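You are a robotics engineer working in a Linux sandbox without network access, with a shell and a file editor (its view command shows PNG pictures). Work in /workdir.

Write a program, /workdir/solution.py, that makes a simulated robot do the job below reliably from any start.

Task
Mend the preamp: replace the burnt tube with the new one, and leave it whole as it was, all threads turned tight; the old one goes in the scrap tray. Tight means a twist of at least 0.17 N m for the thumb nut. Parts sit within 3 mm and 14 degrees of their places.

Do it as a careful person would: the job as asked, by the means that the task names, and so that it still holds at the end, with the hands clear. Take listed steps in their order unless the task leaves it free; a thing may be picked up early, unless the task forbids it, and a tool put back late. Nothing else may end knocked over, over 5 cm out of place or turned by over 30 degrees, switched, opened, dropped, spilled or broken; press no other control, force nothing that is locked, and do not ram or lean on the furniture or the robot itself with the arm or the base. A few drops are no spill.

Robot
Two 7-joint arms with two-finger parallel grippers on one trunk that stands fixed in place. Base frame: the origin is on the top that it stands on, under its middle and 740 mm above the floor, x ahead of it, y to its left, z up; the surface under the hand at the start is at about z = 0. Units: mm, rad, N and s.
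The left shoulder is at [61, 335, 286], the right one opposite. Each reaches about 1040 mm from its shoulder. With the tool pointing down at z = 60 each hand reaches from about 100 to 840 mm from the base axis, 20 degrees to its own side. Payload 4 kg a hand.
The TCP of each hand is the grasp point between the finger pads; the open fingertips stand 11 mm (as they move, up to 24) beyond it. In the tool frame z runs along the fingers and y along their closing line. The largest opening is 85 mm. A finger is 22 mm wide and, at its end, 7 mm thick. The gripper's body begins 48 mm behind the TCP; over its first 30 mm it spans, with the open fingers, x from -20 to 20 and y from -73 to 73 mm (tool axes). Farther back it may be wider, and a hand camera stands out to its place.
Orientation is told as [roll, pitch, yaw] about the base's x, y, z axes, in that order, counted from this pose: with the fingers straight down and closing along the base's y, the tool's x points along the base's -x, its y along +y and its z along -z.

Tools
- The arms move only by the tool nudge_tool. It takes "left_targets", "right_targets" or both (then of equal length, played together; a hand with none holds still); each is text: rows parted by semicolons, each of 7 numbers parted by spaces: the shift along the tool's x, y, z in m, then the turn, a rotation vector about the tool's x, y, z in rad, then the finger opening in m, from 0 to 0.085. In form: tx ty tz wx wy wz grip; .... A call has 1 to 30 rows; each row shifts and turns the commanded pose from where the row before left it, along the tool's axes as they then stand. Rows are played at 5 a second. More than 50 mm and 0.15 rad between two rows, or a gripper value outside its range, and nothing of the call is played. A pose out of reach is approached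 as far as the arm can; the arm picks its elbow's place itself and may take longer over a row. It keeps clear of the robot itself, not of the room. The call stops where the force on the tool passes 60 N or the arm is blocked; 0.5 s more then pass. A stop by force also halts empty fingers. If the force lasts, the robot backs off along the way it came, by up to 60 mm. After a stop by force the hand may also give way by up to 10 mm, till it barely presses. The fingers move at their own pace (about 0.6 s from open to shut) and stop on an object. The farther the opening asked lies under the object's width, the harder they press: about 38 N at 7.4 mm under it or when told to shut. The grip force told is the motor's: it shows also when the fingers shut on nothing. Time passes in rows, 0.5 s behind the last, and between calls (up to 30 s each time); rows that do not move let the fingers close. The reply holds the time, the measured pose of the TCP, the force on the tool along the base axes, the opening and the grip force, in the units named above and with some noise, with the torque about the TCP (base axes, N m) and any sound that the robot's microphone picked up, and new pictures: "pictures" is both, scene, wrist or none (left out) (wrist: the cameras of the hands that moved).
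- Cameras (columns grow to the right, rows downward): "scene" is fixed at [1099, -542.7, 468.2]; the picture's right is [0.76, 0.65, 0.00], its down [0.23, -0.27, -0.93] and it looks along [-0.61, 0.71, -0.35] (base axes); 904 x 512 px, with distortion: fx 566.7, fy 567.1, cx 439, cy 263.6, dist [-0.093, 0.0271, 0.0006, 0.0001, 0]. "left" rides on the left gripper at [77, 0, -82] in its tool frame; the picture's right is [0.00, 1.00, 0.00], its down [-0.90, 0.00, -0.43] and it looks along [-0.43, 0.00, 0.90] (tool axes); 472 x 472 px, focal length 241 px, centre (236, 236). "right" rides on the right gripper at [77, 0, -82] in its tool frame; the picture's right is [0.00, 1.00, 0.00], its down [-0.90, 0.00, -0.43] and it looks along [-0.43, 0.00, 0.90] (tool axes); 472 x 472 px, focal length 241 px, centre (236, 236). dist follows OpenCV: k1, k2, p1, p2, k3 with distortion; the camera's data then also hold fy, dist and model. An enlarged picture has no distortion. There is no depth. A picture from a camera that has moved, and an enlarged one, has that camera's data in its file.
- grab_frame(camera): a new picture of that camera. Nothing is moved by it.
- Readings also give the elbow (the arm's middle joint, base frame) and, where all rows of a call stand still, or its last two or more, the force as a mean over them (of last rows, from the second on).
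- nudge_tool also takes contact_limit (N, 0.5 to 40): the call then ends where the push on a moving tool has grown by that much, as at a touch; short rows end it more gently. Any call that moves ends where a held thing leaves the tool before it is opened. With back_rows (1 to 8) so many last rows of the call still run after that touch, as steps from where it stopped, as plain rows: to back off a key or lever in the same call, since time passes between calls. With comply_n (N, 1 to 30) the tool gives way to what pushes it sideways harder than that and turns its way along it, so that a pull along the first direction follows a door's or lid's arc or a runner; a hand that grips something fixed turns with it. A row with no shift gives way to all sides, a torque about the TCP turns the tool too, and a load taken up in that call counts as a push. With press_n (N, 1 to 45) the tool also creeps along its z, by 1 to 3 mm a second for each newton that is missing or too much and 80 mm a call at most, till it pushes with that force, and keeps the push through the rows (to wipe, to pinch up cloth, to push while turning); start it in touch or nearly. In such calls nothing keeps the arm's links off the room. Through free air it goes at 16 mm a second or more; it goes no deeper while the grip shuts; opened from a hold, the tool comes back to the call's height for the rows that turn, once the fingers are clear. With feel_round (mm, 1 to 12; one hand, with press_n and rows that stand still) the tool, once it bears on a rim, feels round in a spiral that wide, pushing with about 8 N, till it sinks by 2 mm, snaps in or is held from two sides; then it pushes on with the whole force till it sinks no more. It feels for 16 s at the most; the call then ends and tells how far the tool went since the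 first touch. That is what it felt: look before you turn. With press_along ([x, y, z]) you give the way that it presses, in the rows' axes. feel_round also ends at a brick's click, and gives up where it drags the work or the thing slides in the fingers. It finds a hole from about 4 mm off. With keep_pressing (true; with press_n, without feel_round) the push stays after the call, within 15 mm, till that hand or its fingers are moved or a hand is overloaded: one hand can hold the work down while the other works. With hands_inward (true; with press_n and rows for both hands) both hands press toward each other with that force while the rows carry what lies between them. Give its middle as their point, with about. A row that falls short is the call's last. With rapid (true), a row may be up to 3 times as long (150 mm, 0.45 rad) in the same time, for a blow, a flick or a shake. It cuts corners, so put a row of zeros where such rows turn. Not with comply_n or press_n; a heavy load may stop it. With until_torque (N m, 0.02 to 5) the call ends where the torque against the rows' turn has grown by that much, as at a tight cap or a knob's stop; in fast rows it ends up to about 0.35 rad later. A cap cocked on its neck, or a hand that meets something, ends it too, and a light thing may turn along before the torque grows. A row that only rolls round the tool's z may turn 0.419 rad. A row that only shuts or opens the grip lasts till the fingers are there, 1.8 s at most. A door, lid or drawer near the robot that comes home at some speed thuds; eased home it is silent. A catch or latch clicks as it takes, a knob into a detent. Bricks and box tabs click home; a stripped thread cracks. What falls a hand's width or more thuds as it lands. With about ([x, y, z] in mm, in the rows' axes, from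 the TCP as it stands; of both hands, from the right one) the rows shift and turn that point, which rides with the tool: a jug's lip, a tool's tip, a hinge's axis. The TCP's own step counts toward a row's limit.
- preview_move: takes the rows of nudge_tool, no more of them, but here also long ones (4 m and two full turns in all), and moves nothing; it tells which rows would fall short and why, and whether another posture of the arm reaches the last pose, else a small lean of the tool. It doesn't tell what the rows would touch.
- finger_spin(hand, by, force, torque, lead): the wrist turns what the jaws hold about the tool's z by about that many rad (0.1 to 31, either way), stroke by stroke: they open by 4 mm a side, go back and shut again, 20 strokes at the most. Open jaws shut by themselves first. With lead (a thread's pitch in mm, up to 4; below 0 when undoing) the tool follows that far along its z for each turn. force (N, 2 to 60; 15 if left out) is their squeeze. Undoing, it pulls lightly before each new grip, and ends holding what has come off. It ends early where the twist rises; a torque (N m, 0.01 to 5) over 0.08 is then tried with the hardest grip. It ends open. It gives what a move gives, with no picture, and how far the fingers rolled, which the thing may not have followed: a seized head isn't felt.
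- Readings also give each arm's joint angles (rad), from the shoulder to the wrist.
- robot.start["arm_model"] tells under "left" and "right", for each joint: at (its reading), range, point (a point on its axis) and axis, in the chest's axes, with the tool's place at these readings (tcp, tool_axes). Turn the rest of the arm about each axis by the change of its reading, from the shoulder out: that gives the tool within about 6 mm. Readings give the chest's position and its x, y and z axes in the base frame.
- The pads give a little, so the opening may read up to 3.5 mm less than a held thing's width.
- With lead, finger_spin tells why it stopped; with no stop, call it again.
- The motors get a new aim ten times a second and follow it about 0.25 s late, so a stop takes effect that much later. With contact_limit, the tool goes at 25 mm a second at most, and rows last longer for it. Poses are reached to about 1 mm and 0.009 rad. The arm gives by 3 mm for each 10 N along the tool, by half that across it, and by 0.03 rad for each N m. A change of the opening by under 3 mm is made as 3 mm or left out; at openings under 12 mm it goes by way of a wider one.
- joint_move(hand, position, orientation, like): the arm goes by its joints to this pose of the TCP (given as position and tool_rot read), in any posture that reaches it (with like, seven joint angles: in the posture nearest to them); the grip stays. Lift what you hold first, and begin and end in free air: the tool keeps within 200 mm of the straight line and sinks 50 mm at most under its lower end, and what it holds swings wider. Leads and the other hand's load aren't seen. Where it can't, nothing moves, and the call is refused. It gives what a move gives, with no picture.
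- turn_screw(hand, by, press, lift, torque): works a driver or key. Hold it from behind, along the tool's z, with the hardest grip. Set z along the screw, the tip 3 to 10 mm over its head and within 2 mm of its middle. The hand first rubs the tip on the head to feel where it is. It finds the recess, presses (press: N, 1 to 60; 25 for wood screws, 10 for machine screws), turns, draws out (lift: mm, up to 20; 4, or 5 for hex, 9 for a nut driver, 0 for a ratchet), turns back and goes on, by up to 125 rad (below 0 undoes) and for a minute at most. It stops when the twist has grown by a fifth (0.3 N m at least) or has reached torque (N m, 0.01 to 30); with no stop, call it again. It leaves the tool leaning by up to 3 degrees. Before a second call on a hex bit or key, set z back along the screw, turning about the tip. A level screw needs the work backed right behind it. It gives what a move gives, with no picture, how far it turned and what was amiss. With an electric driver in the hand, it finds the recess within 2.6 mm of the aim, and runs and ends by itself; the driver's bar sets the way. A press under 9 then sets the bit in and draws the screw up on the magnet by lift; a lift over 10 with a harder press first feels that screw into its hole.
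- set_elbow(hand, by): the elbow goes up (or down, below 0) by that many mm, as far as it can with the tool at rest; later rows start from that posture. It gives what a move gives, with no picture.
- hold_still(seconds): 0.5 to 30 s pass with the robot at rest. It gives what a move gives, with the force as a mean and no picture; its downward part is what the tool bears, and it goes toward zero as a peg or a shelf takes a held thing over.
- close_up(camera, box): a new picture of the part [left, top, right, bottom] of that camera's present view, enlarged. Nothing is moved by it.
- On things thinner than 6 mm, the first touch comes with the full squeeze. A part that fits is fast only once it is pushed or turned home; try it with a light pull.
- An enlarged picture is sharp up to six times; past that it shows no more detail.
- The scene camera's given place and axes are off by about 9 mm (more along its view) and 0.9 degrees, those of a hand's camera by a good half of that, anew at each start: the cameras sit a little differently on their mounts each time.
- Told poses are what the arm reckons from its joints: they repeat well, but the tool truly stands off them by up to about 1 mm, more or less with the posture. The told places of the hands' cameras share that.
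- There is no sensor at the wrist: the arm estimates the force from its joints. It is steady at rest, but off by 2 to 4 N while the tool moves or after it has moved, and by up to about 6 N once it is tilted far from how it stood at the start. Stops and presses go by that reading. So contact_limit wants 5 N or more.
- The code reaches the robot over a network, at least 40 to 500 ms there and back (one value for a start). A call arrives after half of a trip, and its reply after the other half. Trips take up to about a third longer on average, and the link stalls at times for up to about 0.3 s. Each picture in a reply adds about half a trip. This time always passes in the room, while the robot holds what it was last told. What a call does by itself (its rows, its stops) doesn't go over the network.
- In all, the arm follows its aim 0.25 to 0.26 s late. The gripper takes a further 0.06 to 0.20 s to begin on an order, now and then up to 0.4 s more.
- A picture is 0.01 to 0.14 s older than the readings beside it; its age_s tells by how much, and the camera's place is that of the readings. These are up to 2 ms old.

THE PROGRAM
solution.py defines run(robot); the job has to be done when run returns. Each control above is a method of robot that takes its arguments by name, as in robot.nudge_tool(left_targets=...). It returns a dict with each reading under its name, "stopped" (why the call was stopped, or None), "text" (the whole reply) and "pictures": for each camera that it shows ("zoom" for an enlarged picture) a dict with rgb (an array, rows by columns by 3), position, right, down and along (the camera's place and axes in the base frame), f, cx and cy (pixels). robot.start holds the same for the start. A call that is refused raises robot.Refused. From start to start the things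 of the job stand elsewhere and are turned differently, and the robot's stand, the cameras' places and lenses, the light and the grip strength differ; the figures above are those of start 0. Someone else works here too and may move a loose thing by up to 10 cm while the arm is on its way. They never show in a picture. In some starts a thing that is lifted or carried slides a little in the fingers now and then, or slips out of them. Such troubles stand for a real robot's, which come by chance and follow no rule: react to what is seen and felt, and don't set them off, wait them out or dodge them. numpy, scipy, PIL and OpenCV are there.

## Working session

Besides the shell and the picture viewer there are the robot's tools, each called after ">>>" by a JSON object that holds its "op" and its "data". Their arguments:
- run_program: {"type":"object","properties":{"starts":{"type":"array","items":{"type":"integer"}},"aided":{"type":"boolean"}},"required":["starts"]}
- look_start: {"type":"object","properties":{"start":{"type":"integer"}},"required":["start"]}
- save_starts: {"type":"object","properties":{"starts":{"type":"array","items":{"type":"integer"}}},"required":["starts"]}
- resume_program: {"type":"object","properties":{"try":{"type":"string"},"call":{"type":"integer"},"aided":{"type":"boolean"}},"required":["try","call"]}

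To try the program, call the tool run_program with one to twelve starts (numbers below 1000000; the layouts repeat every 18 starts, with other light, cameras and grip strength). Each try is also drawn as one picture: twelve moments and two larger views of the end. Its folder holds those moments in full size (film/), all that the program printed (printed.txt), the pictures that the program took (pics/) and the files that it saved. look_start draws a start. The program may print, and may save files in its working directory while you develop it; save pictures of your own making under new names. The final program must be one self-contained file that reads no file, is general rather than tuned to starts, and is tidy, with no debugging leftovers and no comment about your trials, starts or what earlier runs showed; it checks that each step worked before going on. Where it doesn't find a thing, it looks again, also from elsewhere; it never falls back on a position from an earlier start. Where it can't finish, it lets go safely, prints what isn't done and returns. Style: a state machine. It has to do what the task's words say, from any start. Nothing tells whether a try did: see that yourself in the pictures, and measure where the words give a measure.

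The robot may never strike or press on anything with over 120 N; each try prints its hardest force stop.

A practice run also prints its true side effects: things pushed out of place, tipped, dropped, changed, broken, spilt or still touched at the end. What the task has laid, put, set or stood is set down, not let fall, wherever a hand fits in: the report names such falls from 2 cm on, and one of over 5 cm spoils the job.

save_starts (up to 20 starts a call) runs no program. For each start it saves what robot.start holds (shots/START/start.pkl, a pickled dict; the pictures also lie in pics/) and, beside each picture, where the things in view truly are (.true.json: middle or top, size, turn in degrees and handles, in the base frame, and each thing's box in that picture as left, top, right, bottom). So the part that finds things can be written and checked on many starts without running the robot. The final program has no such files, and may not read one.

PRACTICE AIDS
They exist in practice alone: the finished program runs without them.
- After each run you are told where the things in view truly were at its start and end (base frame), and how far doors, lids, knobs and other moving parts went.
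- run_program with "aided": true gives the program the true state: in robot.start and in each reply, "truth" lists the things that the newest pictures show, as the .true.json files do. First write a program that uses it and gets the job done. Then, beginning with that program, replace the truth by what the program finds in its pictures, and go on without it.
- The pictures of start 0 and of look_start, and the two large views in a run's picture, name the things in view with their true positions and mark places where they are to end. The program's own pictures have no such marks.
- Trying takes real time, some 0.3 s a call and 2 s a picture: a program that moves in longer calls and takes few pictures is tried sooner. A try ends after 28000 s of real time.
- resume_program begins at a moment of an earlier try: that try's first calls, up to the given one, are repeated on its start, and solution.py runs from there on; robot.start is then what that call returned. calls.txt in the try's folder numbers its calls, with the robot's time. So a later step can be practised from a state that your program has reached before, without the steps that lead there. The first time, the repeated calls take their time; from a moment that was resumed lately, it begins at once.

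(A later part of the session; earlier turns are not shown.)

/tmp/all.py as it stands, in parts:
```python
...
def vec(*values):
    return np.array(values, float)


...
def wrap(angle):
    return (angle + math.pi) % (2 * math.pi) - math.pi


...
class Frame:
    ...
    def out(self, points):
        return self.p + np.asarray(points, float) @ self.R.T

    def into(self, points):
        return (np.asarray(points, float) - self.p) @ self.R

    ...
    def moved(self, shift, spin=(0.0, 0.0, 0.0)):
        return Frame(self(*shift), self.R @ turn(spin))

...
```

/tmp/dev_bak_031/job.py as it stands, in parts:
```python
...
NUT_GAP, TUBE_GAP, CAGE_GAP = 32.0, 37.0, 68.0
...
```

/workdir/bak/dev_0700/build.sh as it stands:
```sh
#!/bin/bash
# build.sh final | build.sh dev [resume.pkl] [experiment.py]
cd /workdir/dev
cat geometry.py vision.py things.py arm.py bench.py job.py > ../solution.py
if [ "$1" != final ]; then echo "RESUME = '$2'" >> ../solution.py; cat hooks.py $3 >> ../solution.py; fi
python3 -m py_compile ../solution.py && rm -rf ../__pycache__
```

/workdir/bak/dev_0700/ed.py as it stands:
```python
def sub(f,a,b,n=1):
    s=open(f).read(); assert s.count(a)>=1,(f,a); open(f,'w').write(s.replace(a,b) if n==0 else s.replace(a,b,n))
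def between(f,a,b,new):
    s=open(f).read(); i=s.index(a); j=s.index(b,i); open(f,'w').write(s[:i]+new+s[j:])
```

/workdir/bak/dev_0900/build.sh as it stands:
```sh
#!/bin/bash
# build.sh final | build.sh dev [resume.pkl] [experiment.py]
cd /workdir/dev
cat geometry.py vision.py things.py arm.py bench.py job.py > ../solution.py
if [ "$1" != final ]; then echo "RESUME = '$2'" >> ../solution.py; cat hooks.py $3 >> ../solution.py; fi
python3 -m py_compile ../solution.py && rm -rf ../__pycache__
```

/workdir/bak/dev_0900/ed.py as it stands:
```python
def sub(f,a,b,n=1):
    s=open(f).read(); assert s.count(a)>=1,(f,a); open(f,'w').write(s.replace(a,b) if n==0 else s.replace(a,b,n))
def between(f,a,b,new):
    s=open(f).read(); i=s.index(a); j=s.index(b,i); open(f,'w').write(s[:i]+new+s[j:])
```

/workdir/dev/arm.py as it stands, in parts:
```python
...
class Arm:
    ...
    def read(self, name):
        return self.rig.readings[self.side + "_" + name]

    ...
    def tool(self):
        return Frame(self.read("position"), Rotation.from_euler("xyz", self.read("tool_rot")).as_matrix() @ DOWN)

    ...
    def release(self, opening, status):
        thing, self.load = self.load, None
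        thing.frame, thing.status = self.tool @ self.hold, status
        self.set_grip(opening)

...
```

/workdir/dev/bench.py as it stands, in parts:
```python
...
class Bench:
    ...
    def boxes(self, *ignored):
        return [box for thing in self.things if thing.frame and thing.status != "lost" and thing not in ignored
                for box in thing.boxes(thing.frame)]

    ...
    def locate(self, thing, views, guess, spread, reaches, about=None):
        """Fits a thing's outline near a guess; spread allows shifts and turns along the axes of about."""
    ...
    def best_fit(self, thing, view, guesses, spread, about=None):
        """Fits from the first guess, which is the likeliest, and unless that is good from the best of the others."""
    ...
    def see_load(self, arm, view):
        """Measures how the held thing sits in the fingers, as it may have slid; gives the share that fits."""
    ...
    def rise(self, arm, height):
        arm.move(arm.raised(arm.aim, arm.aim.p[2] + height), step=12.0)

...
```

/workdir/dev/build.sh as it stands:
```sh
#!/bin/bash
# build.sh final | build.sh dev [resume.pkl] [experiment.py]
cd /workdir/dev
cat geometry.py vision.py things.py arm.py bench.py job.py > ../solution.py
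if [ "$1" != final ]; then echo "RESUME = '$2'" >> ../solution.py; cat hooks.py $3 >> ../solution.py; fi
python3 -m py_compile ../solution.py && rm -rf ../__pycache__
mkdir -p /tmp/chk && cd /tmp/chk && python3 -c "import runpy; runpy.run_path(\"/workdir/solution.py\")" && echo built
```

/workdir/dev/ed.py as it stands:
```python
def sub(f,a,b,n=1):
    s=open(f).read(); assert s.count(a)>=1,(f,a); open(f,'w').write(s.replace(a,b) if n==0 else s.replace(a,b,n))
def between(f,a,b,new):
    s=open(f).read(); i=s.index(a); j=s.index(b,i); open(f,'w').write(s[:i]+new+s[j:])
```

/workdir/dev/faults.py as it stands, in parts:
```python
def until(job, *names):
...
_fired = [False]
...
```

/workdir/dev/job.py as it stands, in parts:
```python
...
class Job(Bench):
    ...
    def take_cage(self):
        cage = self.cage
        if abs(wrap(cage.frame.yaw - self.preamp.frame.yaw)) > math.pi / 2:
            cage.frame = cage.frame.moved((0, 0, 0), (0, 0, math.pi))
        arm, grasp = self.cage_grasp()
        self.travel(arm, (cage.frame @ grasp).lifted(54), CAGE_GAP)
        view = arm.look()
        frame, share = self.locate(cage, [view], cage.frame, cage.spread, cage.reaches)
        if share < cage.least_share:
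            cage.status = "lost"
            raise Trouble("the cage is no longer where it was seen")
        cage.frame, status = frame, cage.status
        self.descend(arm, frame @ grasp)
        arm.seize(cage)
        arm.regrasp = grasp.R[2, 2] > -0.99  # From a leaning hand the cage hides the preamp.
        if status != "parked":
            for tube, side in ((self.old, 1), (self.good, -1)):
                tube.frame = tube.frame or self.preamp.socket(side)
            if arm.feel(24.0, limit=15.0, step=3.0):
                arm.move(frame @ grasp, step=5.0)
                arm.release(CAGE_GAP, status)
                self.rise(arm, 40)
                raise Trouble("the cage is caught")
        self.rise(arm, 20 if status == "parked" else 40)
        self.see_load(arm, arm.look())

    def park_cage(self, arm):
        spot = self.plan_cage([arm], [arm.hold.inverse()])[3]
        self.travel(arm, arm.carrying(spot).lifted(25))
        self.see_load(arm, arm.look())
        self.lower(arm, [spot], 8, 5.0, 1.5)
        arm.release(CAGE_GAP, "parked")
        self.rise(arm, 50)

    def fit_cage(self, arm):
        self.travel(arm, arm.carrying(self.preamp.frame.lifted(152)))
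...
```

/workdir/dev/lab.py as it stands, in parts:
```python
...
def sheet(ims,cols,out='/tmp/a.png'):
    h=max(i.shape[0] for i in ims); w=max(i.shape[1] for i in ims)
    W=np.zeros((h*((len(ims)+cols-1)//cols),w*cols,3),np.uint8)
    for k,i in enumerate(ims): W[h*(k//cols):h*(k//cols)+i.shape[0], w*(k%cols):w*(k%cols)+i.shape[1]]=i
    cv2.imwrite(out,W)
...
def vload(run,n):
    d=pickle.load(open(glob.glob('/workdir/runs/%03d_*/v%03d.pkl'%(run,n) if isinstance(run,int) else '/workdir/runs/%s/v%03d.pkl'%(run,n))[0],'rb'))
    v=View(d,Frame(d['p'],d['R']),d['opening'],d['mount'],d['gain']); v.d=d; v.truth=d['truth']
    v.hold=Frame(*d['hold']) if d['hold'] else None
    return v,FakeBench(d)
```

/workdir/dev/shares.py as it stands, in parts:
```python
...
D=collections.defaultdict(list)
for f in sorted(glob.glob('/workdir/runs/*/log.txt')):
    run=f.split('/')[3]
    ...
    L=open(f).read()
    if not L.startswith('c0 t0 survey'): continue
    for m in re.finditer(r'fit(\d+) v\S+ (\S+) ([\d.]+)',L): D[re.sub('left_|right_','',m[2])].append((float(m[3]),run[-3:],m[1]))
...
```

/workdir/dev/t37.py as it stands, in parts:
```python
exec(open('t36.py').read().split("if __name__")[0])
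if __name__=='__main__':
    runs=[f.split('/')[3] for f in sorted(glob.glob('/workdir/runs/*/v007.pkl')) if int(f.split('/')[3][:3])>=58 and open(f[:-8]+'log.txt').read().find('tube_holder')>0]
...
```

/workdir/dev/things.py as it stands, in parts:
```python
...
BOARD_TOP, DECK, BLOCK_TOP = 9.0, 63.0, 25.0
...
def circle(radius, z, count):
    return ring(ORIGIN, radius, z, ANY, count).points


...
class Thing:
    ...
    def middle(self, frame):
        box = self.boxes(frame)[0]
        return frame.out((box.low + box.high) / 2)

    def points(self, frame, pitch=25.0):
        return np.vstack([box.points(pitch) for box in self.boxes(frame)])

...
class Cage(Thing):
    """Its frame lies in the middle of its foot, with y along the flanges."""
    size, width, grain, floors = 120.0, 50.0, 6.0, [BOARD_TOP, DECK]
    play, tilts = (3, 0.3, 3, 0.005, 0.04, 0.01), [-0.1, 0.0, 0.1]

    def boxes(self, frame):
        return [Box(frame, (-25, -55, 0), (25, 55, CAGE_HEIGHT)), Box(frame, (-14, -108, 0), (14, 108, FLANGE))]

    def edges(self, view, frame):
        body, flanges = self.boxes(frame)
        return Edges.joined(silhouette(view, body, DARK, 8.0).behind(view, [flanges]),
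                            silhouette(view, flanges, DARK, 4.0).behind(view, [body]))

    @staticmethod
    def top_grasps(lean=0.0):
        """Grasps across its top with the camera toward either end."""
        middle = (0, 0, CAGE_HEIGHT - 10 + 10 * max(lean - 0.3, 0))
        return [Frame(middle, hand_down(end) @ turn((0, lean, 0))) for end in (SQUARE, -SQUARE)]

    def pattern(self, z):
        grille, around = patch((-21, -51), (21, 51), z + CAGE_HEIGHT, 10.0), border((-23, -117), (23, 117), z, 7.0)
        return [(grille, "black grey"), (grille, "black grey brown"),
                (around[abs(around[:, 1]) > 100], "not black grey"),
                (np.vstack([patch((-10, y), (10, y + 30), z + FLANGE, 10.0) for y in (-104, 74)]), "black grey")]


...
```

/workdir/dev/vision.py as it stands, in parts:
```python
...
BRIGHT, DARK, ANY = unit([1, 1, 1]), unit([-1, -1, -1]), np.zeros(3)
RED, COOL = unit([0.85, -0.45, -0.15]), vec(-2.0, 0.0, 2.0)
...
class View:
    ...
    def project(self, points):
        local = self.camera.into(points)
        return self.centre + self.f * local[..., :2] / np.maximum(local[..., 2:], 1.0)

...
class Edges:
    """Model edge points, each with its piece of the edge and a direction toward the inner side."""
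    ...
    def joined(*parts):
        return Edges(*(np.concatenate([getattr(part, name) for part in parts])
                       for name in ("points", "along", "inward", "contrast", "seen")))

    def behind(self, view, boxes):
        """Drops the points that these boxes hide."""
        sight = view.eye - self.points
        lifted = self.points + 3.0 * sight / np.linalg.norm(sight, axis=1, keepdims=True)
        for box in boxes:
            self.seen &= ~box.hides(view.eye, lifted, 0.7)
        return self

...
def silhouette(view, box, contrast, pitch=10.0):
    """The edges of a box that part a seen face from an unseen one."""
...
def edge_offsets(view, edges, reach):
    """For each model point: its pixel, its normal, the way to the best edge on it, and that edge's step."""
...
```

```bash
cd /workdir/dev; cat > t38.py <<'E'
exec(open('lab.py').read())
import multiprocessing as mp, re
def edges(k):
    def f(self, view, frame):
        body, flanges = self.boxes(frame)
        return Edges.joined(silhouette(view, body, k*DARK, 8.0).behind(view, [flanges]), silhouette(view, flanges, k*DARK, 4.0).behind(view, [body]))
    return f
def go(a):
    run,n,old=a; v,b=vload(run,n); t=b.cage; out=[]; fr=t.frame; rng=np.random.default_rng(n)
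    offs=[(d*math.cos(a),d*math.sin(a),0) for d,a in zip(rng.uniform(12,60,6),rng.uniform(0,6.3,6))]
    for k in (1,1.5,2.2):
        Cage.edges=edges(k)
        f,s=b.locate(t,[v],fr,t.spread,t.reaches)
        if k==1: f0=f
        bad=[b.locate(t,[v],fr.moved(o),t.spread,t.reaches) for o in offs]
        out+=[s,np.linalg.norm(t.points(f)-t.points(f0),axis=1).max(),max([q for g,q in bad if np.linalg.norm(g.p-f.p)>6],default=0)]
    return run,n,t.status,out
if __name__=='__main__':
    J=[]
    for f in sorted(glob.glob('/workdir/runs/*/log.txt')):
        run=f.split('/')[3]; L=open(f).read()
        if int(run[:3])>=58 and L.startswith('c0 t0 survey'): J+=[(run,int(m[1]),float(m[2])) for m in re.finditer(r'v(\d+) take_cage:cage ([\d.]+)',L)]
    with mp.Pool(2) as P: res=P.map(go,J)
    res.sort(key=lambda r:r[3][0])
    for r in res[:14]: print(r[0],r[1],r[2],np.array(r[3]))
    for st in ('parked','fitted'): print(st); print(np.percentile(np.array([r[3] for r in res[4:] if r[2]==st]),[0,5,50,95,100],axis=0))
E
time python3 t38.py
```

```text
060_start147 39 parked [0.04 0.   0.15 0.06 0.65 0.17 0.14 2.77 0.21]
058_start125 36 parked [0.13 0.   0.25 0.23 2.4  0.28 0.34 2.71 0.37]
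068_start163 39 parked [0.13 0.   0.53 0.16 0.03 0.56 0.17 2.89 0.58]
068_start161 38 parked [0.33 0.   0.29 0.34 0.14 0.3  0.35 0.07 0.38]
059_start140 44 parked [0.51 0.   0.24 0.58 0.33 0.27 0.53 1.03 0.4 ]
089_start197 38 parked [0.57 0.   0.25 0.61 0.   0.29 0.63 0.01 0.31]
058_start123 37 parked [0.58 0.   0.25 0.59 0.05 0.32 0.59 0.08 0.41]
089_start200 42 parked [0.59 0.   0.34 0.77 3.25 0.42 0.86 3.47 0.39]
059_start137 40 parked [0.62 0.   0.51 0.66 0.01 0.53 0.7  0.01 0.56]
060_start143 36 parked [0.66 0.   0.26 0.68 0.02 0.31 0.69 0.03 0.36]
068_start162 41 parked [0.66 0.   0.2  0.69 0.02 0.25 0.7  0.03 0.31]
089_start194 39 parked [0.67 0.   0.38 0.68 0.   0.4  0.69 0.01 0.45]
060_start143 40 parked [0.68 0.   0.47 0.72 0.03 0.57 0.74 0.04 0.66]
086_start168 37 parked [0.7  0.   0.28 0.7  0.   0.34 0.7  0.   0.4 ]
parked
[[0.51 0.   0.2  0.58 0.   0.25 0.53 0.   0.3 ]
 [0.6  0.   0.24 0.67 0.   0.27 0.69 0.   0.32]
 [0.93 0.   0.34 0.93 0.   0.36 0.94 0.   0.41]
 [1.   0.   0.62 1.   0.05 0.64 1.   0.07 0.67]
 [1.   0.   0.66 1.   3.25 0.69 1.   3.47 0.72]]
fitted
[[0.91 0.   0.23 0.91 0.   0.21 0.91 0.   0.31]
 [0.91 0.   0.29 0.91 0.   0.33 0.91 0.   0.37]
 [0.97 0.   0.65 0.97 0.   0.68 0.97 0.   0.7 ]
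 [1.   0.   0.71 1.   0.   0.73 1.   0.   0.77]
 [1.   0.   0.74 1.   0.01 0.79 1.   0.01 0.84]]
real	2m23.304s
user	4m31.828s
sys	0m0.415s
```

```bash
cd /workdir/dev; cat > t39.py <<'E'
exec(open('lab.py').read())
import multiprocessing as mp, re
for run,n in (('060_start147',39),('058_start125',36),('068_start163',39),('068_start161',38)):
    v,b=vload(run,n); f0=b.cage.frame
    for k in range(n+1,n+6):
        _,c=vload(run,k)
        if c.cage.frame and c.cage.status=='parked': print(run,'moved',f0.into(c.cage.frame.p),'turn %.0f'%math.degrees(wrap(2*(c.cage.frame.yaw-f0.yaw))/2)); break
def check(b,v,t,guess):
    slid=[guess.moved((0,a,0)) for a in range(-96,97,8)]
    f,s=b.best_fit(t,v,[guess]+slid,t.spread)
    return f,s,s>=t.least_share and np.linalg.norm(f.p-guess.p)<8
def go(a):
    run,n=a; v,b=vload(run,n); t=b.cage; fr=t.frame; rng=np.random.default_rng(n+int(run[-3:]))
    if t.status!='parked': return None
    f,s,ok=check(b,v,t,fr); out=[]
    for i in range(5):
        o=(rng.uniform(-10,10),rng.choice([-1,1])*rng.uniform(10,100),0); yaw=rng.uniform(-.1,.1); g=f.moved(o,(0,0,yaw))
        f1,s1=b.locate(t,[v],g,t.spread,t.reaches); f2,s2,ok2=check(b,v,t,g)
        out.append((s1>=0.5 and np.linalg.norm(f1.p-f.p)>6, ok2 and np.linalg.norm(f2.p-f.p)>6, o, s1,s2))
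    return run,n,s,ok,out
if __name__=='__main__':
    J=[]
    for f in sorted(glob.glob('/workdir/runs/*/log.txt')):
        run=f.split('/')[3]; L=open(f).read()
        if int(run[:3])>=58 and L.startswith('c0 t0 survey'): J+=[(run,int(m[1])) for m in re.finditer(r'v(\d+) take_cage:cage ([\d.]+)',L)]
    with mp.Pool(2) as P: res=[r for r in P.map(go,J) if r]
    print(len(res),'refused',[(r[0],r[1],round(r[2],2)) for r in res if not r[3]])
    O=[o for r in res if r[3] for o in r[4]]
    print(len(O),'old wrong',sum(o[0] for o in O),'new wrong',sum(o[1] for o in O),[(np.round(o[2][:2]),round(o[3],2),round(o[4],2)) for o in O if o[1]][:20])
E
time python3 t39.py
```

```text
Traceback (most recent call last):
  File "/workdir/dev/t39.py", line 6, in <module>
    _,c=vload(run,k)
        ~~~~~^^^^^^^
  File "<string>", line 49, in vload
IndexError: list index out of range

real	0m0.711s
user	0m0.733s
sys	0m0.127s
```

```bash
cd /workdir/dev; sed -i 's/^        _,c=vload(run,k)/        try: _,c=vload(run,k)\n        except IndexError: continue/' t39.py; time python3 t39.py
```

```text
058_start125 moved [43.54 45.62  0.44] turn -10
068_start163 moved [21.73 47.42 -0.41] turn -3
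068_start161 moved [ -1.73 -64.4    0.15] turn -0
75 refused [('058_start125', 36, 0.13), ('059_start140', 44, 0.47), ('060_start147', 39, 0.13), ('068_start161', 38, 0.87), ('068_start163', 39, 0.34)]
350 old wrong 18 new wrong 2 [(array([  8., -67.]), 0.62, 0.62), (array([ 8., 66.]), 0.56, 0.56)]
real	5m32.754s
user	10m43.492s
sys	0m0.466s
```

```bash
cd /workdir/dev; cat > t40.py <<'E'
exec(open('lab.py').read())
exec(os.environ.get('PRE',''))
ims=[]
for run,n in (('059_start140',44),('058_start123',37),('089_start200',42),('089_start197',38)):
    v,b=vload(run,n); t=b.cage; f,s=b.locate(t,[v],t.frame,t.spread,t.reaches); print(s, t.frame.into(f.p))
    e=t.edges(v,f).behind(v,b.boxes(t)); v2,_=vload(run,n); px,nn,miss,step,seen,band=edge_offsets(v,e,0.7)
    im=cv2.resize(np.clip(255*(v.image/255)**0.6,0,255).astype(np.uint8)[:,:,::-1],None,fx=3,fy=3,interpolation=cv2.INTER_CUBIC).copy()
    for q,m,st,ok in zip(px,miss,step,seen):
        if ok: cv2.circle(im,tuple(((q+.5)*3).astype(int).tolist()),2,(0,255,0) if st>10 and abs(m)<.5*band else (0,255,255) if st>10 else (255,0,255),-1)
    c=(v.project(t.middle(f))*3).astype(int); ims.append(im[150:1080,c[0]-220:c[0]+220])
sheet(ims,4)
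E
python3 t40.py
```

```text
0.5056421967080278 [ 0.79 -1.29  0.  ]
0.5849174493851335 [ 1.27  0.38 -0.  ]
0.5855054708090931 [ 0.96  0.09 -0.  ]
0.5726648199455638 [ 0.33 -0.66  0.  ]
```

View /tmp/a.png

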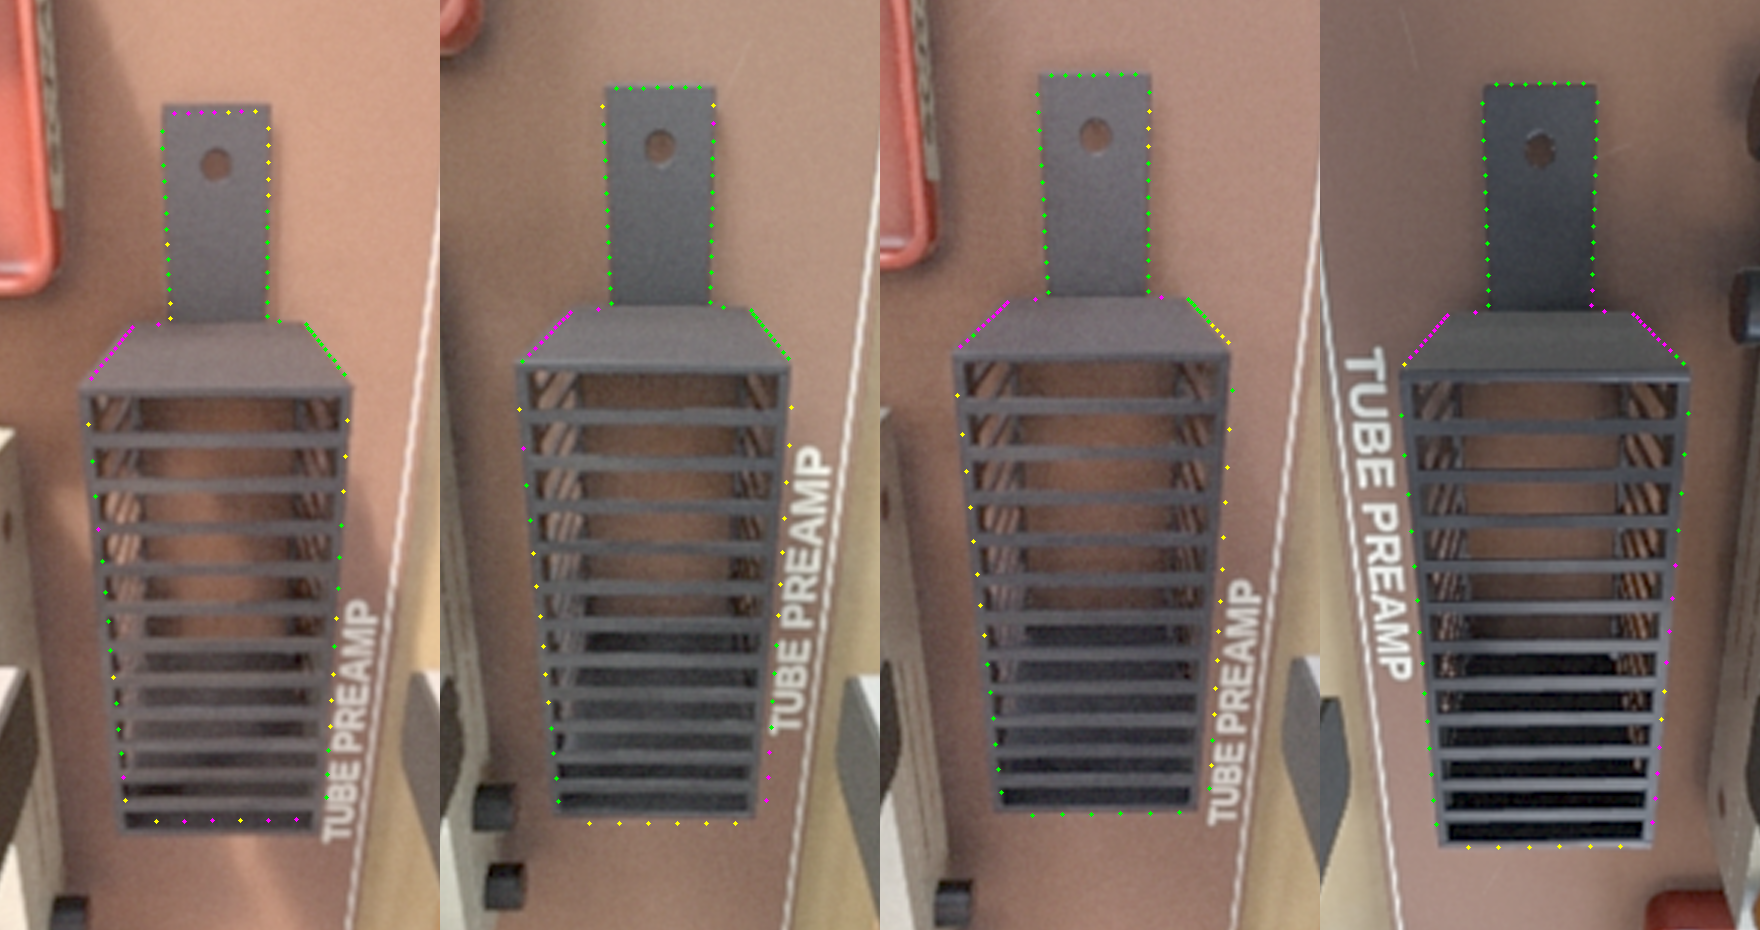

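```bash
cd /workdir/dev; cat > t41.py <<'E'
exec(open('lab.py').read())
import multiprocessing as mp, re
def edges(c):
    def f(self, view, frame):
        body, flanges = self.boxes(frame)
        return Edges.joined(silhouette(view, body, c, 8.0).behind(view, [flanges]), silhouette(view, flanges, c, 4.0).behind(view, [body]))
    return f
KS=(0,0.5,1.0,1.6)
def go(a):
    run,n,kind=a; v,b=vload(run,n); t=b.cage; out=[]; rng=np.random.default_rng(n+int(run[-3:]))
    offs=[(rng.uniform(-10,10),rng.choice([-1,1])*rng.uniform(10,100),0) for _ in range(4)]
    for k in KS:
        Cage.edges=edges(DARK+k*vec(-1,0,1))
        if kind=='take':
            f,s=b.locate(t,[v],t.frame,t.spread,t.reaches); bad=[b.locate(t,[v],f.moved(o),t.spread,t.reaches) for o in offs] if t.status=='parked' else []
        else: f,s=b.locate(t,[v],v.tool@v.hold,t.play,t.reaches,v.tool); bad=[]
        if k==0: f0=f
        out+=[s,np.linalg.norm(t.points(f)-t.points(f0),axis=1).max(),max([q for g,q in bad if np.linalg.norm(g.p-f.p)>6],default=0)]
    return run,n,t.status,out
if __name__=='__main__':
    J=[]
    for f in sorted(glob.glob('/workdir/runs/*/log.txt')):
        run=f.split('/')[3]; L=open(f).read()
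        if int(run[:3])>=58 and L.startswith('c0 t0 survey'):
            J+=[(run,int(m[1]),'take') for m in re.finditer(r'v(\d+) take_cage:cage ([\d.]+)',L) if float(m[2])>0.4]
            J+=[(run,int(m[1]),'load') for m in re.finditer(r'v(\d+) see_load:cage (.*)',L) if 'SLID' not in m[2]]
    with mp.Pool(2) as P: res=P.map(go,J)
    for st in ('parked','fitted','held'):
        R=[r for r in res if r[2]==st]; print(st,len(R)); print(np.percentile(np.array([r[3] for r in R]),[0,5,50,95,100],axis=0))
        for r in sorted(R,key=lambda r:r[3][6])[:3]+sorted(R,key=lambda r:-r[3][7])[:3]: print('  ',r[0],r[1],np.array(r[3]))
E
time python3 t41.py
```

```text
parked 71
[[0.51 0.   0.26 0.56 0.   0.2  0.58 0.   0.24 0.5  0.01 0.24]
 [0.6  0.   0.28 0.72 0.   0.29 0.79 0.01 0.3  0.8  0.01 0.3 ]
 [0.93 0.   0.41 0.96 0.03 0.42 0.97 0.04 0.44 0.99 0.04 0.44]
 [1.   0.   0.6  1.   0.49 0.62 1.   1.81 0.61 1.   2.7  0.62]
 [1.   0.   0.69 1.   3.52 0.67 1.   3.56 0.68 1.   3.51 0.7 ]]
   059_start140 44 [0.51 0.   0.29 0.56 0.47 0.28 0.58 0.47 0.32 0.5  2.17 0.36]
   089_start197 38 [0.57 0.   0.48 0.65 0.01 0.51 0.71 0.04 0.52 0.77 0.04 0.54]
   059_start137 40 [0.62 0.   0.56 0.71 0.01 0.55 0.74 0.04 0.55 0.79 0.06 0.54]
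   089_start200 42 [0.59 0.   0.3  0.97 3.52 0.29 0.99 3.56 0.36 1.   3.51 0.33]
   068_start162 41 [0.66 0.   0.46 0.91 3.48 0.45 1.   3.46 0.44 1.   3.5  0.44]
   089_start194 39 [0.67 0.   0.61 0.89 3.38 0.62 0.96 3.42 0.62 0.99 3.42 0.62]
fitted 404
[[0.67 0.   0.   0.77 0.   0.   0.79 0.   0.   0.83 0.   0.  ]
 [0.8  0.   0.   0.85 0.   0.   0.9  0.   0.   0.91 0.01 0.  ]
 [0.97 0.   0.   0.97 0.02 0.   0.98 0.04 0.   0.99 0.06 0.  ]
 [1.   0.   0.   1.   0.31 0.   1.   0.51 0.   1.   0.61 0.  ]
 [1.   0.   0.   1.   4.82 0.   1.   4.87 0.   1.   4.96 0.  ]]
   089_start193 25 [0.76 0.   0.   0.77 0.07 0.   0.79 0.06 0.   0.83 0.16 0.  ]
   089_start193 40 [0.73 0.   0.   0.78 0.11 0.   0.8  0.15 0.   0.84 0.28 0.  ]
   059_start137 41 [0.72 0.   0.   0.78 0.08 0.   0.81 0.24 0.   0.84 0.27 0.  ]
   068_start155 25 [0.88 0.   0.   0.99 4.82 0.   0.99 4.87 0.   0.99 4.96 0.  ]
   059_start135 25 [0.87 0.   0.   0.88 0.03 0.   0.98 4.82 0.   0.99 4.83 0.  ]
   089_start200 43 [0.8  0.   0.   0.93 2.31 0.   0.94 2.79 0.   0.96 3.14 0.  ]
held 0Traceback (most recent call last):
  File "/workdir/dev/t41.py", line 29, in <module>
    R=[r for r in res if r[2]==st]; print(st,len(R)); print(np.percentile(np.array([r[3] for r in R]),[0,5,50,95,100],axis=0))
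                                                            ~~~~~~~~~~~~~^^^^^^^^^^^^^^^^^^^^^^^^^^^^^^^^^^^^^^^^^^^^^^^^^^^^
    return _quantile_unchecked(
        a, q, axis, out, overwrite_input, method, keepdims, weights)
    return _ureduce(a,
                    func=_quantile_ureduce_func,
    ...<5 lines>...
                    overwrite_input=overwrite_input,
                    method=method)
    r = func(a, **kwargs)
    result = _quantile(arr,
                       quantiles=q,
    ...<2 lines>...
                       out=out,
                       weights=wgt)
    slices_having_nans = np.isnan(arr[-1, ...])
                                  ~~~^^^^^^^^^
IndexError: index -1 is out of bounds for axis 0 with size 0

real	2m46.522s
user	5m25.067s
sys	0m0.741s
```

```bash
cd /workdir/dev; python3 - <<'E'
from ed import *
sub('things.py','''        return Edges.joined(silhouette(view, body, DARK, 8.0).behind(view, [flanges]),
                            silhouette(view, flanges, DARK, 4.0).behind(view, [body]))
''','''        return Edges.joined(silhouette(view, body, DARK + COOL / 2, 8.0).behind(view, [flanges]),
                            silhouette(view, flanges, DARK + COOL / 2, 4.0).behind(view, [body]))
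''')
sub('things.py','''    size, width, grain, floors = 120.0, 50.0, 6.0, [BOARD_TOP, DECK]
''','''    size, width, grain, floors, good_share = 120.0, 50.0, 6.0, [BOARD_TOP, DECK], 0.85
''')
E
sed -i 's/range(-96,97,8)/range(-96,97,4)/; s/^for run,n in (.*/for run,n in ():/; s/range(5):/range(3):/' t39.py; cat >> t39.py <<'E'
    print(sorted((round(r[2],2),r[0][-3:],r[1]) for r in res)[:14])
E
time python3 t39.py
```

```text
75 refused [('058_start125', 36, 0.17), ('060_start147', 39, 0.13), ('068_start161', 38, 0.91), ('068_start163', 39, 0.37)]
213 old wrong 14 new wrong 2 [(array([  8., -67.]), 0.6, 0.6), (array([ 7., 69.]), 0.53, 0.53)]
[(0.13, '147', 39), (0.17, '125', 36), (0.37, '163', 39), (0.53, '140', 44), (0.71, '197', 38), (0.74, '137', 40), (0.76, '155', 41), (0.82, '143', 40), (0.83, '143', 36), (0.84, '135', 37), (0.84, '176', 42), (0.87, '123', 37), (0.87, '191', 39), (0.88, '193', 39)]
real	3m20.907s
user	6m21.159s
sys	0m0.367s
```

```bash
cd /workdir/runs; grep -E "calibrate|see_load|take_cage|see_nut_on_stud |^c" 059_start140/log.txt | cut -c1-130 | head -60; cd /workdir/dev; python3 - <<'E'
import glob,re,numpy as np
out=[]
for f in sorted(glob.glob('/workdir/runs/*/log.txt')):
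    run=f.split('/')[3]; L=open(f).read()
    if int(run[:3])<58 or not L.startswith('c0 t0 survey'): continue
    best={}
    for m in re.finditer(r'v(\d+) calibrate ([\d.]+) \[(.*)\]',L): best[m[1]]=max(best.get(m[1],(0,)),(float(m[2]),m[3]))
    for k,v in best.items(): out.append((v[0],run,k,v[1]))
out.sort()
for o in out[:14]: print(o)
print(np.percentile([o[0] for o in out],[5,25,50]))
E
```

```text
c0 t0 survey
   fit001 v003 calibrate 0.89 [  5.52   0.23 -11.63  -0.04   0.24  -0.01  -5.92  -0.66  -0.42]
   fit002 v006 calibrate 0.95 [-0.86 -0.81 -1.44  0.21 -0.15  0.01  1.56  0.27  0.54]
c19 t45 fetch_tube new tube
c30 t66 set_down right
   fit008 v010 see_load:new_tube 0.78 [ 1.3  0.1 -0.5] [-0.  -0.7  0.1] 
c37 t79 fetch_tube new tube
c50 t98 set_down right
   fit012 v014 see_load:new_tube 0.91 [-0.6 -0.  -0.2] [-0.   0.6 -0.2] 
c56 t111 unscrew_nut right thumb nut
   fit014 v016 see_nut_on_stud 0.82 [-0.27 -0.39 -0.63 -0.23  0.23 81.11]
   fit016 v017 see_nut_on_stud 0.75 [-0.1  -0.25 -0.18  0.06  0.29 83.45]
   fit018 v018 see_nut_on_stud 0.78 [ 0.05 -0.12 -0.2   0.09  0.25 85.67]
   fit020 v019 see_nut_on_stud 0.79 [ 0.13 -0.12  0.18  0.04  0.27 86.85]
   fit022 v020 see_nut_on_stud 0.81 [-0.01  0.    0.25 -0.14  0.2  86.59]
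c99 t264 park_nut right
   fit024 v021 see_load:right_thumb_nut 0.97 [ 0.3 -0.2  0.7] [-0.   0.5 -0. ] 
c105 t272 unscrew_nut left thumb nut
   fit026 v023 see_nut_on_stud 0.75 [-0.13  0.09  0.63 -0.04 -0.01 80.69]
   fit028 v024 see_nut_on_stud 0.78 [ 0.2  -0.33 -0.3  -0.15  0.35 82.62]
   fit030 v025 see_nut_on_stud 0.80 [ 0.16 -0.18 -0.   -0.09  0.49 84.78]
   fit032 v026 see_nut_on_stud 0.82 [ 0.57 -0.15 -0.23 -0.37  0.52 86.67]
c141 t424 park_nut left
   fit034 v027 see_load:left_thumb_nut 0.84 [ 1.   0.1 -0.3] [-0.   0.8 -0. ] 
c147 t433 take_cage
   fit035 v028 take_cage:cage 0.93 [0.43 0.   0.25]
   fit036 v029 see_load:cage 0.95 [0.2 0.2 0.6] [0.2 0.2 0.2] 
c156 t447 park_cage left
   fit037 v030 see_load:cage 0.55 [-0.1  0.1 14.9] [-0.1  0.4  0.2] SLID
c162 t459 pull_old_tube
c177 t489 scrap_old_tube right
   fit042 v036 see_load:burnt_tube 0.51 [ 8.5 -0.  -2.2] [-0.  -0.2 -0.1] SLID
c201 t543 take_new_tube
c213 t572 plug_new_tube right
   fit050 v043 see_load:new_tube 0.84 [-0.5 -0.1  1. ] [ 0.   1.3 -0. ] 
c227 t597 take_cage
   fit051 v044 take_cage:cage 0.51 [ 0.79 -1.29  1.24]
   fit052 v045 see_load:cage 0.59 [ 1.2  0.1 -3.9] [-0.1  0.4  0.4] SLID
c236 t614 fit_cage left
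   fit053 v046 see_load:cage 0.78 [-0.7 -0.1  0.1] [0.  0.6 0.1] 
   fit055 v047 see_load:cage 0.87 [ 0.1 -0.   0. ] [-0.   0.1 -0. ] 
c251 t639 take_nut right thumb nut
c260 t655 start_nut right
   fit059 v050 see_load:right_thumb_nut 1.00 [ 0.4 -0.3  0.1] [ 0.  -0.1 -0. ] 
c266 t662 screw_nut right thumb nut
   fit062 v052 see_nut_on_stud 0.93 [-0.36  0.25  0.11  0.77  0.47 85.76]
   fit064 v053 see_nut_on_stud 0.88 [-0.02  0.33 -0.04  0.71  0.35 82.65]
   fit066 v054 see_nut_on_stud 0.89 [ 0.08 -0.29  0.01  0.74  0.4  79.97]
c297 t831 take_nut left thumb nut
c306 t848 start_nut left
   fit070 v057 see_load:left_thumb_nut 0.90 [-0.6  0.2 -0.2] [-0.   0.2  0. ] 
c315 t859 screw_nut left thumb nut
   fit073 v059 see_nut_on_stud 0.71 [-0.06  0.22  0.54  0.29  0.73 87.02]
   fit075 v060 see_nut_on_stud 0.69 [ 0.15  0.34  0.14  0.29  0.6  83.62]
   fit077 v061 see_nut_on_stud 0.68 [ 0.26  0.45 -0.03  0.14  0.45 81.27]
c346 t1031 None
(0.81, '068_start164', '003', '  5.9   -0.21 -10.28   0.18   0.11   0.01  -5.23  -9.85   0.13')
(0.84, '060_start149', '006', ' 4.52 -2.96 -2.95  0.02 -0.15  0.01  0.86  0.07  0.13')
(0.85, '058_start121', '003', '-8.53  2.81  7.89 -0.24  0.32 -0.02 -5.08  0.31 -0.11')
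(0.85, '058_start124', '006', ' 0.89 -3.01 10.1  -0.12 -0.39  0.03 -0.51 -0.86 -0.12')
(0.85, '060_start144', '003', '  2.66  -6.46  -3.86   0.22   0.34   0.04 -15.2   -9.82  -0.01')
(0.86, '089_start192', '003', ' 4.81 -2.49 -3.46  0.46  0.32  0.02 -4.92 -9.77  0.16')
(0.87, '060_start145', '003', ' 1.36 -2.74 -0.75  0.1   0.12  0.02 -5.91 -0.14 -0.62')
(0.87, '086_start168', '003', '-0.85  2.56 10.7   0.01 -0.31 -0.03 -4.61 -9.38  0.13')
(0.88, '086_start171', '003', ' -0.18  -1.98 -13.68   0.06   0.37   0.02   4.81  -9.56  -0.23')
(0.88, '089_start184', '006', '-1.49 -1.47 -2.08 -0.31  0.04 -0.    0.05 -1.2  -0.43')
(0.89, '059_start140', '003', '  5.52   0.23 -11.63  -0.04   0.24  -0.01  -5.92  -0.66  -0.42')
(0.89, '060_start148', '006', '-4.1   4.28  4.23 -0.42 -0.31 -0.04  0.63  0.68  0.19')
(0.89, '068_start155', '006', '  2.3   -4.68 -10.38   0.09   0.4    0.05  -2.28   0.34   0.12')
(0.89, '068_start160', '006', '-1.73  1.11  4.78 -0.3   0.3  -0.01  0.95 -0.05 -0.11')
[0.8715 0.93   0.955 ]
```

```bash
cd /workdir/dev; python3 - <<'E'
from ed import *
sub('job.py','''        frame, share = self.locate(cage, [view], cage.frame, cage.spread, cage.reaches)
        if share < cage.least_share:
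            cage.status = "lost"
''','''        guesses = [cage.frame.moved((0, along, 0)) for along in sorted(range(-96, 97, 4), key=abs)]
        frame, share = self.best_fit(cage, view, guesses, cage.spread)
        if share < cage.least_share or np.linalg.norm(frame.p - cage.frame.p) > 10:
            cage.status = "lost"
''')
sub('job.py','''        arm.release(CAGE_GAP, "parked")
        self.rise(arm, 50)
''','''        arm.release(CAGE_GAP, "parked")
        self.cage.frame = spot
        self.rise(arm, 50)
''')
E
cat > t42.py <<'E'
exec(open('lab.py').read())
import multiprocessing as mp, re
def go(a):
    run,n,old=a; v,b=vload(run,n); arm=b.arms[0]; arm.load=b.cage; arm.hold=v.hold; b.cage.frame=None
    s=b.see_load(arm,v); return run,n,old,round(s,2),(arm.hold.p-v.hold.p).round(1)
if __name__=='__main__':
    J=[]
    for f in sorted(glob.glob('/workdir/runs/*/log.txt')):
        run=f.split('/')[3]; L=open(f).read()
        if int(run[:3])>=58 and L.startswith('c0 t0 survey'): J+=[(run,int(m[1]),m[2][:24]) for m in re.finditer(r'v(\d+) see_load:cage (.*)',L) if 'SLID' in m[2] or float(m[2][:4])<0.76]
    with mp.Pool(2) as P:
        for r in P.map(go,J): print(*r)
E
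time python3 t42.py
```

```text
058_start126 41 0.82 [ 0.3 -0.6 20.5] [  0.84 [ 0.4 -0.9 20.6]
059_start136 26 0.92 [ 0.2 -0.   6.6] [0 0.94 [ 0.4 -0.   6.8]
059_start136 41 0.92 [-0.2 -0.  19.3] [- 0.95 [-0.2 -0.1 21.2]
059_start137 41 0.72 [-0.6 -0.1 -0.7] [  0.81 [-0.9 -0.1 -0.7]
059_start140 30 0.55 [-0.1  0.1 14.9] [- 0.76 [-0.4  0.   6.5]
059_start140 45 0.59 [ 1.2  0.1 -3.9] [- 0.74 [ 1.   0.  -7.6]
068_start155 42 0.99 [-0.7 -0.   4.3] [- 0.99 [-0.5  0.   4.4]
068_start156 27 1.00 [-0.   0.  12.9] [  1.0 [-0.1 -0.  13. ]
068_start158 44 0.70 [-0.4 -0.2 -1.5] [  0.85 [ 0.2 -0.4 -2.3]
068_start158 45 0.82 [ 0.  -0.1  6.9] [- 0.75 [-0.1  0.   1.5]
068_start165 25 0.90 [-0.2 -0.   4.9] [- 0.94 [-0.5  0.   5.3]
089_start192 26 1.00 [ 0.1 -0.1  6.4] [  1.0 [ 0.  -0.1  6.5]
089_start193 40 0.73 [0.5 0.1 0.1] [-0.1 0.8 [0.5 0.1 0.2]
089_start200 47 0.67 [ 0.3  0.2 -0.6] [  0.99 [ 0.3  0.1 -0.3]
real	0m14.370s
user	0m26.195s
sys	0m0.213s
```

```bash
cd /workdir/dev; python3 - <<'E'
import glob,re
n=0
for f in sorted(glob.glob('/workdir/runs/*/log.txt')):
    run=f.split('/')[3]; L=open(f).read()
    if not L.startswith('c0 t0 survey') or 'FAULT' in L: continue
    L=L.split('\n'); n+=len(L)>60; state=''
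    for i,l in enumerate(L):
        if re.match(r'c\d',l): state=l
        if 'left the fingers' in l:
            nxt=[x for x in L[i:i+14] if re.match(r'c\d',x)][1:2]
            print(run,'|',state[:34],'|',re.sub(r'\s+',' ',L[i-1])[:44],'|',l.split('the ')[1][:12],'|',nxt, 'OK' if L[-2].count('tight')==2 and 'fitted' in L[-2] and 'scrapped' in L[-2] else 'FAIL')
print(n)
E
```

```text
031_start60 | c296 t885 start_nut left |  c297 left [560.6 153.2 136.5] [-1.5 -1.7 0. | left thumb n | ['c329 t962 refind_nut left thumb nut'] FAIL
031_start65 | c230 t604 start_nut left |  c231 left [522.3 -20.2 136.3] [ 0.5 -0.8 0. | right thumb  | ['c245 t634 take_nut right thumb nut'] FAIL
060_start143 | c190 t567 fit_cage left |  c191 left [536.3 125.5 213.2] [-0.6 -0.7 0. | cage has lef | ['c196 t576 take_cage'] OK
060_start148 | c114 t397 park_nut right |  c115 right [590.7 69.4 109. ] [0.5 0.7 0.3] | left thumb n | ['c123 t417 fetch_nut left thumb nut'] FAIL
068_start156 | c124 t419 take_cage |  c136 left [505.5 59.2 203.7] [2.5 0.8 1.8]  | cage has lef | ['c139 t444 take_cage'] OK
068_start156 | c212 t585 fit_cage left |  c213 left [563. 59.3 248.9] [0.9 1.2 1.6] 3 | cage has lef | ['c220 t600 take_cage'] OK
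068_start164 | c152 t484 park_cage left |  c153 left [667.7 109.4 176. ] [-0.1 -0.5 -0 | cage has lef | ['c178 t538 refind_cage cage'] FAIL
068_start166 | c193 t570 fit_cage right |  c194 right [ 668.7 -138.8 228. ] [-0.5 -0.5 | cage has lef | ['c199 t580 take_cage'] OK
089_start192 | c110 t405 park_nut left |  c111 left [539. 169.3 108.1] [ 0. -1. -1.9] | left thumb n | ['c116 t416 take_cage'] OK
089_start200 | c218 t591 fit_cage left |  c219 left [667.1 111.2 220.1] [ 0.4 -0.9 0. | cage has lef | ['c224 t601 take_cage'] OK
127
```

```bash
cd /workdir/dev; grep -h finger_spin /workdir/runs/089_start19[1-4]/trace.txt | sed 's/.*off/off/' | cut -c1-330 | head -10
```

```text
off [ 0.1 -0.1  2.1] 0.400 F [-0.5  2.5  0.2] Mz -0.08 o 36.5 g 0.1 j [ 0.56  0.85 -0.17  1.28  0.15  1.02 -0.15] | 
off [-0.7 -0.1  2.4] 0.368 F [-0.4  2.3  0.6] Mz -0.11 o 37.2 g 0.0 j [ 0.67  0.84  0.04  1.29 -0.04  1.01 -0.05] | 
off [ 0.4 -0.6  2.3] 0.098 F [-0.4  1.4  1.5] Mz -0.09 o 37.5 g 0.0 j [ 0.8   0.85  0.3   1.29 -0.26  1.03 -0.17] | 
off [ 1.1 -0.3  2.5] 0.202 F [0.3 0.1 0.2] Mz 0.21 o 36.5 g 0.1 j [ 0.44  1.04 -1.04  1.39  0.92  1.22  1.19] | 
off [ 0.8 -0.   2.5] 0.149 F [-0.1  0.   0.7] Mz 0.10 o 36.0 g 0.0 j [ 0.44  1.04 -1.03  1.39  0.91  1.22  1.25] | 
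off [-0.3 -0.   1.9] 0.404 F [-1.8 -0.2 -0.9] Mz 0.20 o 37.8 g 0.0 j [ 0.56  0.85 -0.24  1.31  0.22  1.01  0.54] | 
off [-0.2 -0.5  1.8] 0.175 F [-0.4 -0.2 -2.9] Mz 0.15 o 37.1 g 0.0 j [ 0.67  0.83 -0.02  1.31  0.02  1.    0.45] | 
off [-0.3 -0.4  2.1] 0.143 F [-1.5 -1.9 -1.6] Mz 0.16 o 37.1 g 0.1 j [ 0.68  0.83 -0.02  1.31  0.02  1.    0.41] | 
off [0.2 0.9 2.2] 0.285 F [-1.1  0.2 -1. ] Mz 0.06 o 36.5 g 0.1 j [ 0.98  0.86  1.03  1.72 -0.84  1.06 -1.56] | 
off [0.7 0.  2. ] 0.147 F [-0.4 -0.8 -1.6] Mz 0.02 o 36.5 g 0.0 j [ 1.04  0.95  1.2   1.72 -0.96  1.18 -1.6 ] | 
```

```bash
cd /workdir/dev; for s in 200 197 193 194; do grep -E "take_cage$|park_cage|fit_cage" /workdir/runs/089_start$s/log.txt | tr '\n' ';'; echo; done; cat > c1.py <<'E'
def misplaced(shift, yaw, *ends):
    def go(job):
        job.cage.frame = job.cage.frame.moved(shift, (0, 0, yaw)); _fired[0] = True; until(job, *ends)
    return go
CASES = {('089_start200', 208): misplaced((3, 45, 0), 0.03, 'take_nut'),
         ('089_start197', 189): misplaced((-2, -22, 0), 0.0, 'take_nut')}
E
./build.sh dev "" "faults.py c1.py"
```

```text
c132 t416 take_cage;c142 t430 park_cage left;c208 t573 take_cage;c218 t591 fit_cage left;c224 t601 take_cage;c235 t617 fit_cage left;
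c118 t402 take_cage;c130 t425 park_cage left;c189 t541 take_cage;c199 t559 fit_cage left;
c124 t451 take_cage;c136 t472 park_cage left;c192 t613 take_cage;c203 t635 fit_cage left;
c112 t389 take_cage;c122 t404 park_cage left;c184 t541 take_cage;c194 t559 fit_cage left;
built
```

>>> {"op": "resume_program", "data": {"try": "089_start200", "call": 208}}

```text
start 200: the program ran to its end; ended at 654 s after 46 calls; force stops 0; side effects: none; picture: runs/090_start200/film.png
truly, at the start (base frame, mm): tube cage middle [555.0, 10.0, 106.0], turned 90.0 degrees; tube middle [555.0, -15.0, 96.0], turned 90.0 degrees; tube middle [522.0, -169.0, 24.0], turned -12.0 degrees; thumb nut middle [555.0, -84.0, 73.0], turned 90.0 degrees; thumb nut middle [555.0, 104.0, 73.0], turned 90.0 degrees; burnt tube middle [555.0, 35.0, 96.0], turned 90.0 degrees; scrap tray top [560.0, 225.0, 13.0], turned 90.0 degrees; preamp leaflet middle [250.0, 20.0, 133.0], turned 90.0 degrees; tube preamp middle [527.0, 10.0, 61.0], turned 90.0 degrees; brown work board middle [560.0, 20.0, 13.0], turned 90.0 degrees
truly, at the end (base frame, mm): tube cage middle [556.0, 11.0, 106.0], turned 90.0 degrees; tube middle [555.0, -15.0, 96.0], turned 90.0 degrees; tube middle [555.0, 35.0, 96.0], turned 89.0 degrees; thumb nut middle [590.0, -100.0, 71.0], turned -85.0 degrees; thumb nut middle [589.0, 119.0, 71.0], turned -83.0 degrees; burnt tube middle [563.0, 227.0, 28.0], turned -92.0 degrees; scrap tray top [560.0, 225.0, 13.0], turned 90.0 degrees; teal band shirt middle [351.0, 581.0, 35.0], its own corners (two of the hem, then the upper outer ends) [[291.0, 557.0, 1.0], [341.0, 604.0, 1.0], [457.0, 571.0, 1.0], [375.0, 542.0, 1.0]], the middle of its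 top edge [367.0, 560.0, 77.0], 17% lying open; scrap tray middle [560.0, 225.0, 20.0], turned 90.0 degrees
take_cage: the cage is no longer where it was seen
fit_cage: the cage has left the fingers
```

>>> {"op": "resume_program", "data": {"try": "089_start197", "call": 189}}

```text
start 197: the program ran to its end; ended at 602 s after 36 calls; force stops 0; side effects: none; picture: runs/091_start197/film.png
truly, at the start (base frame, mm): tube cage middle [456.0, 46.0, 106.0], turned 135.0 degrees; tube middle [474.0, 28.0, 96.0], turned 135.0 degrees; tube middle [686.0, -161.0, 15.0], turned -46.0 degrees; thumb nut middle [523.0, -21.0, 73.0], turned 135.0 degrees; thumb nut middle [390.0, 112.0, 73.0], turned 135.0 degrees; burnt tube middle [438.0, 64.0, 96.0], turned 135.0 degrees; scrap tray top [308.0, 202.0, 13.0], turned 135.0 degrees; preamp leaflet middle [234.0, -162.0, 133.0], turned 135.0 degrees; tube preamp middle [436.0, 26.0, 61.0], turned 135.0 degrees; scrap tray middle [308.0, 202.0, 20.0], turned 135.0 degrees; brown work board middle [453.0, 57.0, 13.0], turned 135.0 degrees
truly, at the end (base frame, mm): tube cage middle [457.0, 46.0, 106.0], turned 135.0 degrees; tube middle [474.0, 28.0, 96.0], turned 135.0 degrees; tube middle [438.0, 64.0, 96.0], turned 137.0 degrees; thumb nut middle [557.0, -6.0, 71.0], turned -43.0 degrees; thumb nut middle [404.0, 149.0, 71.0], turned 96.0 degrees; burnt tube middle [306.0, 200.0, 28.0], turned -41.0 degrees; scrap tray top [307.0, 202.0, 13.0], turned 135.0 degrees
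take_cage: the cage is no longer where it was seen
```

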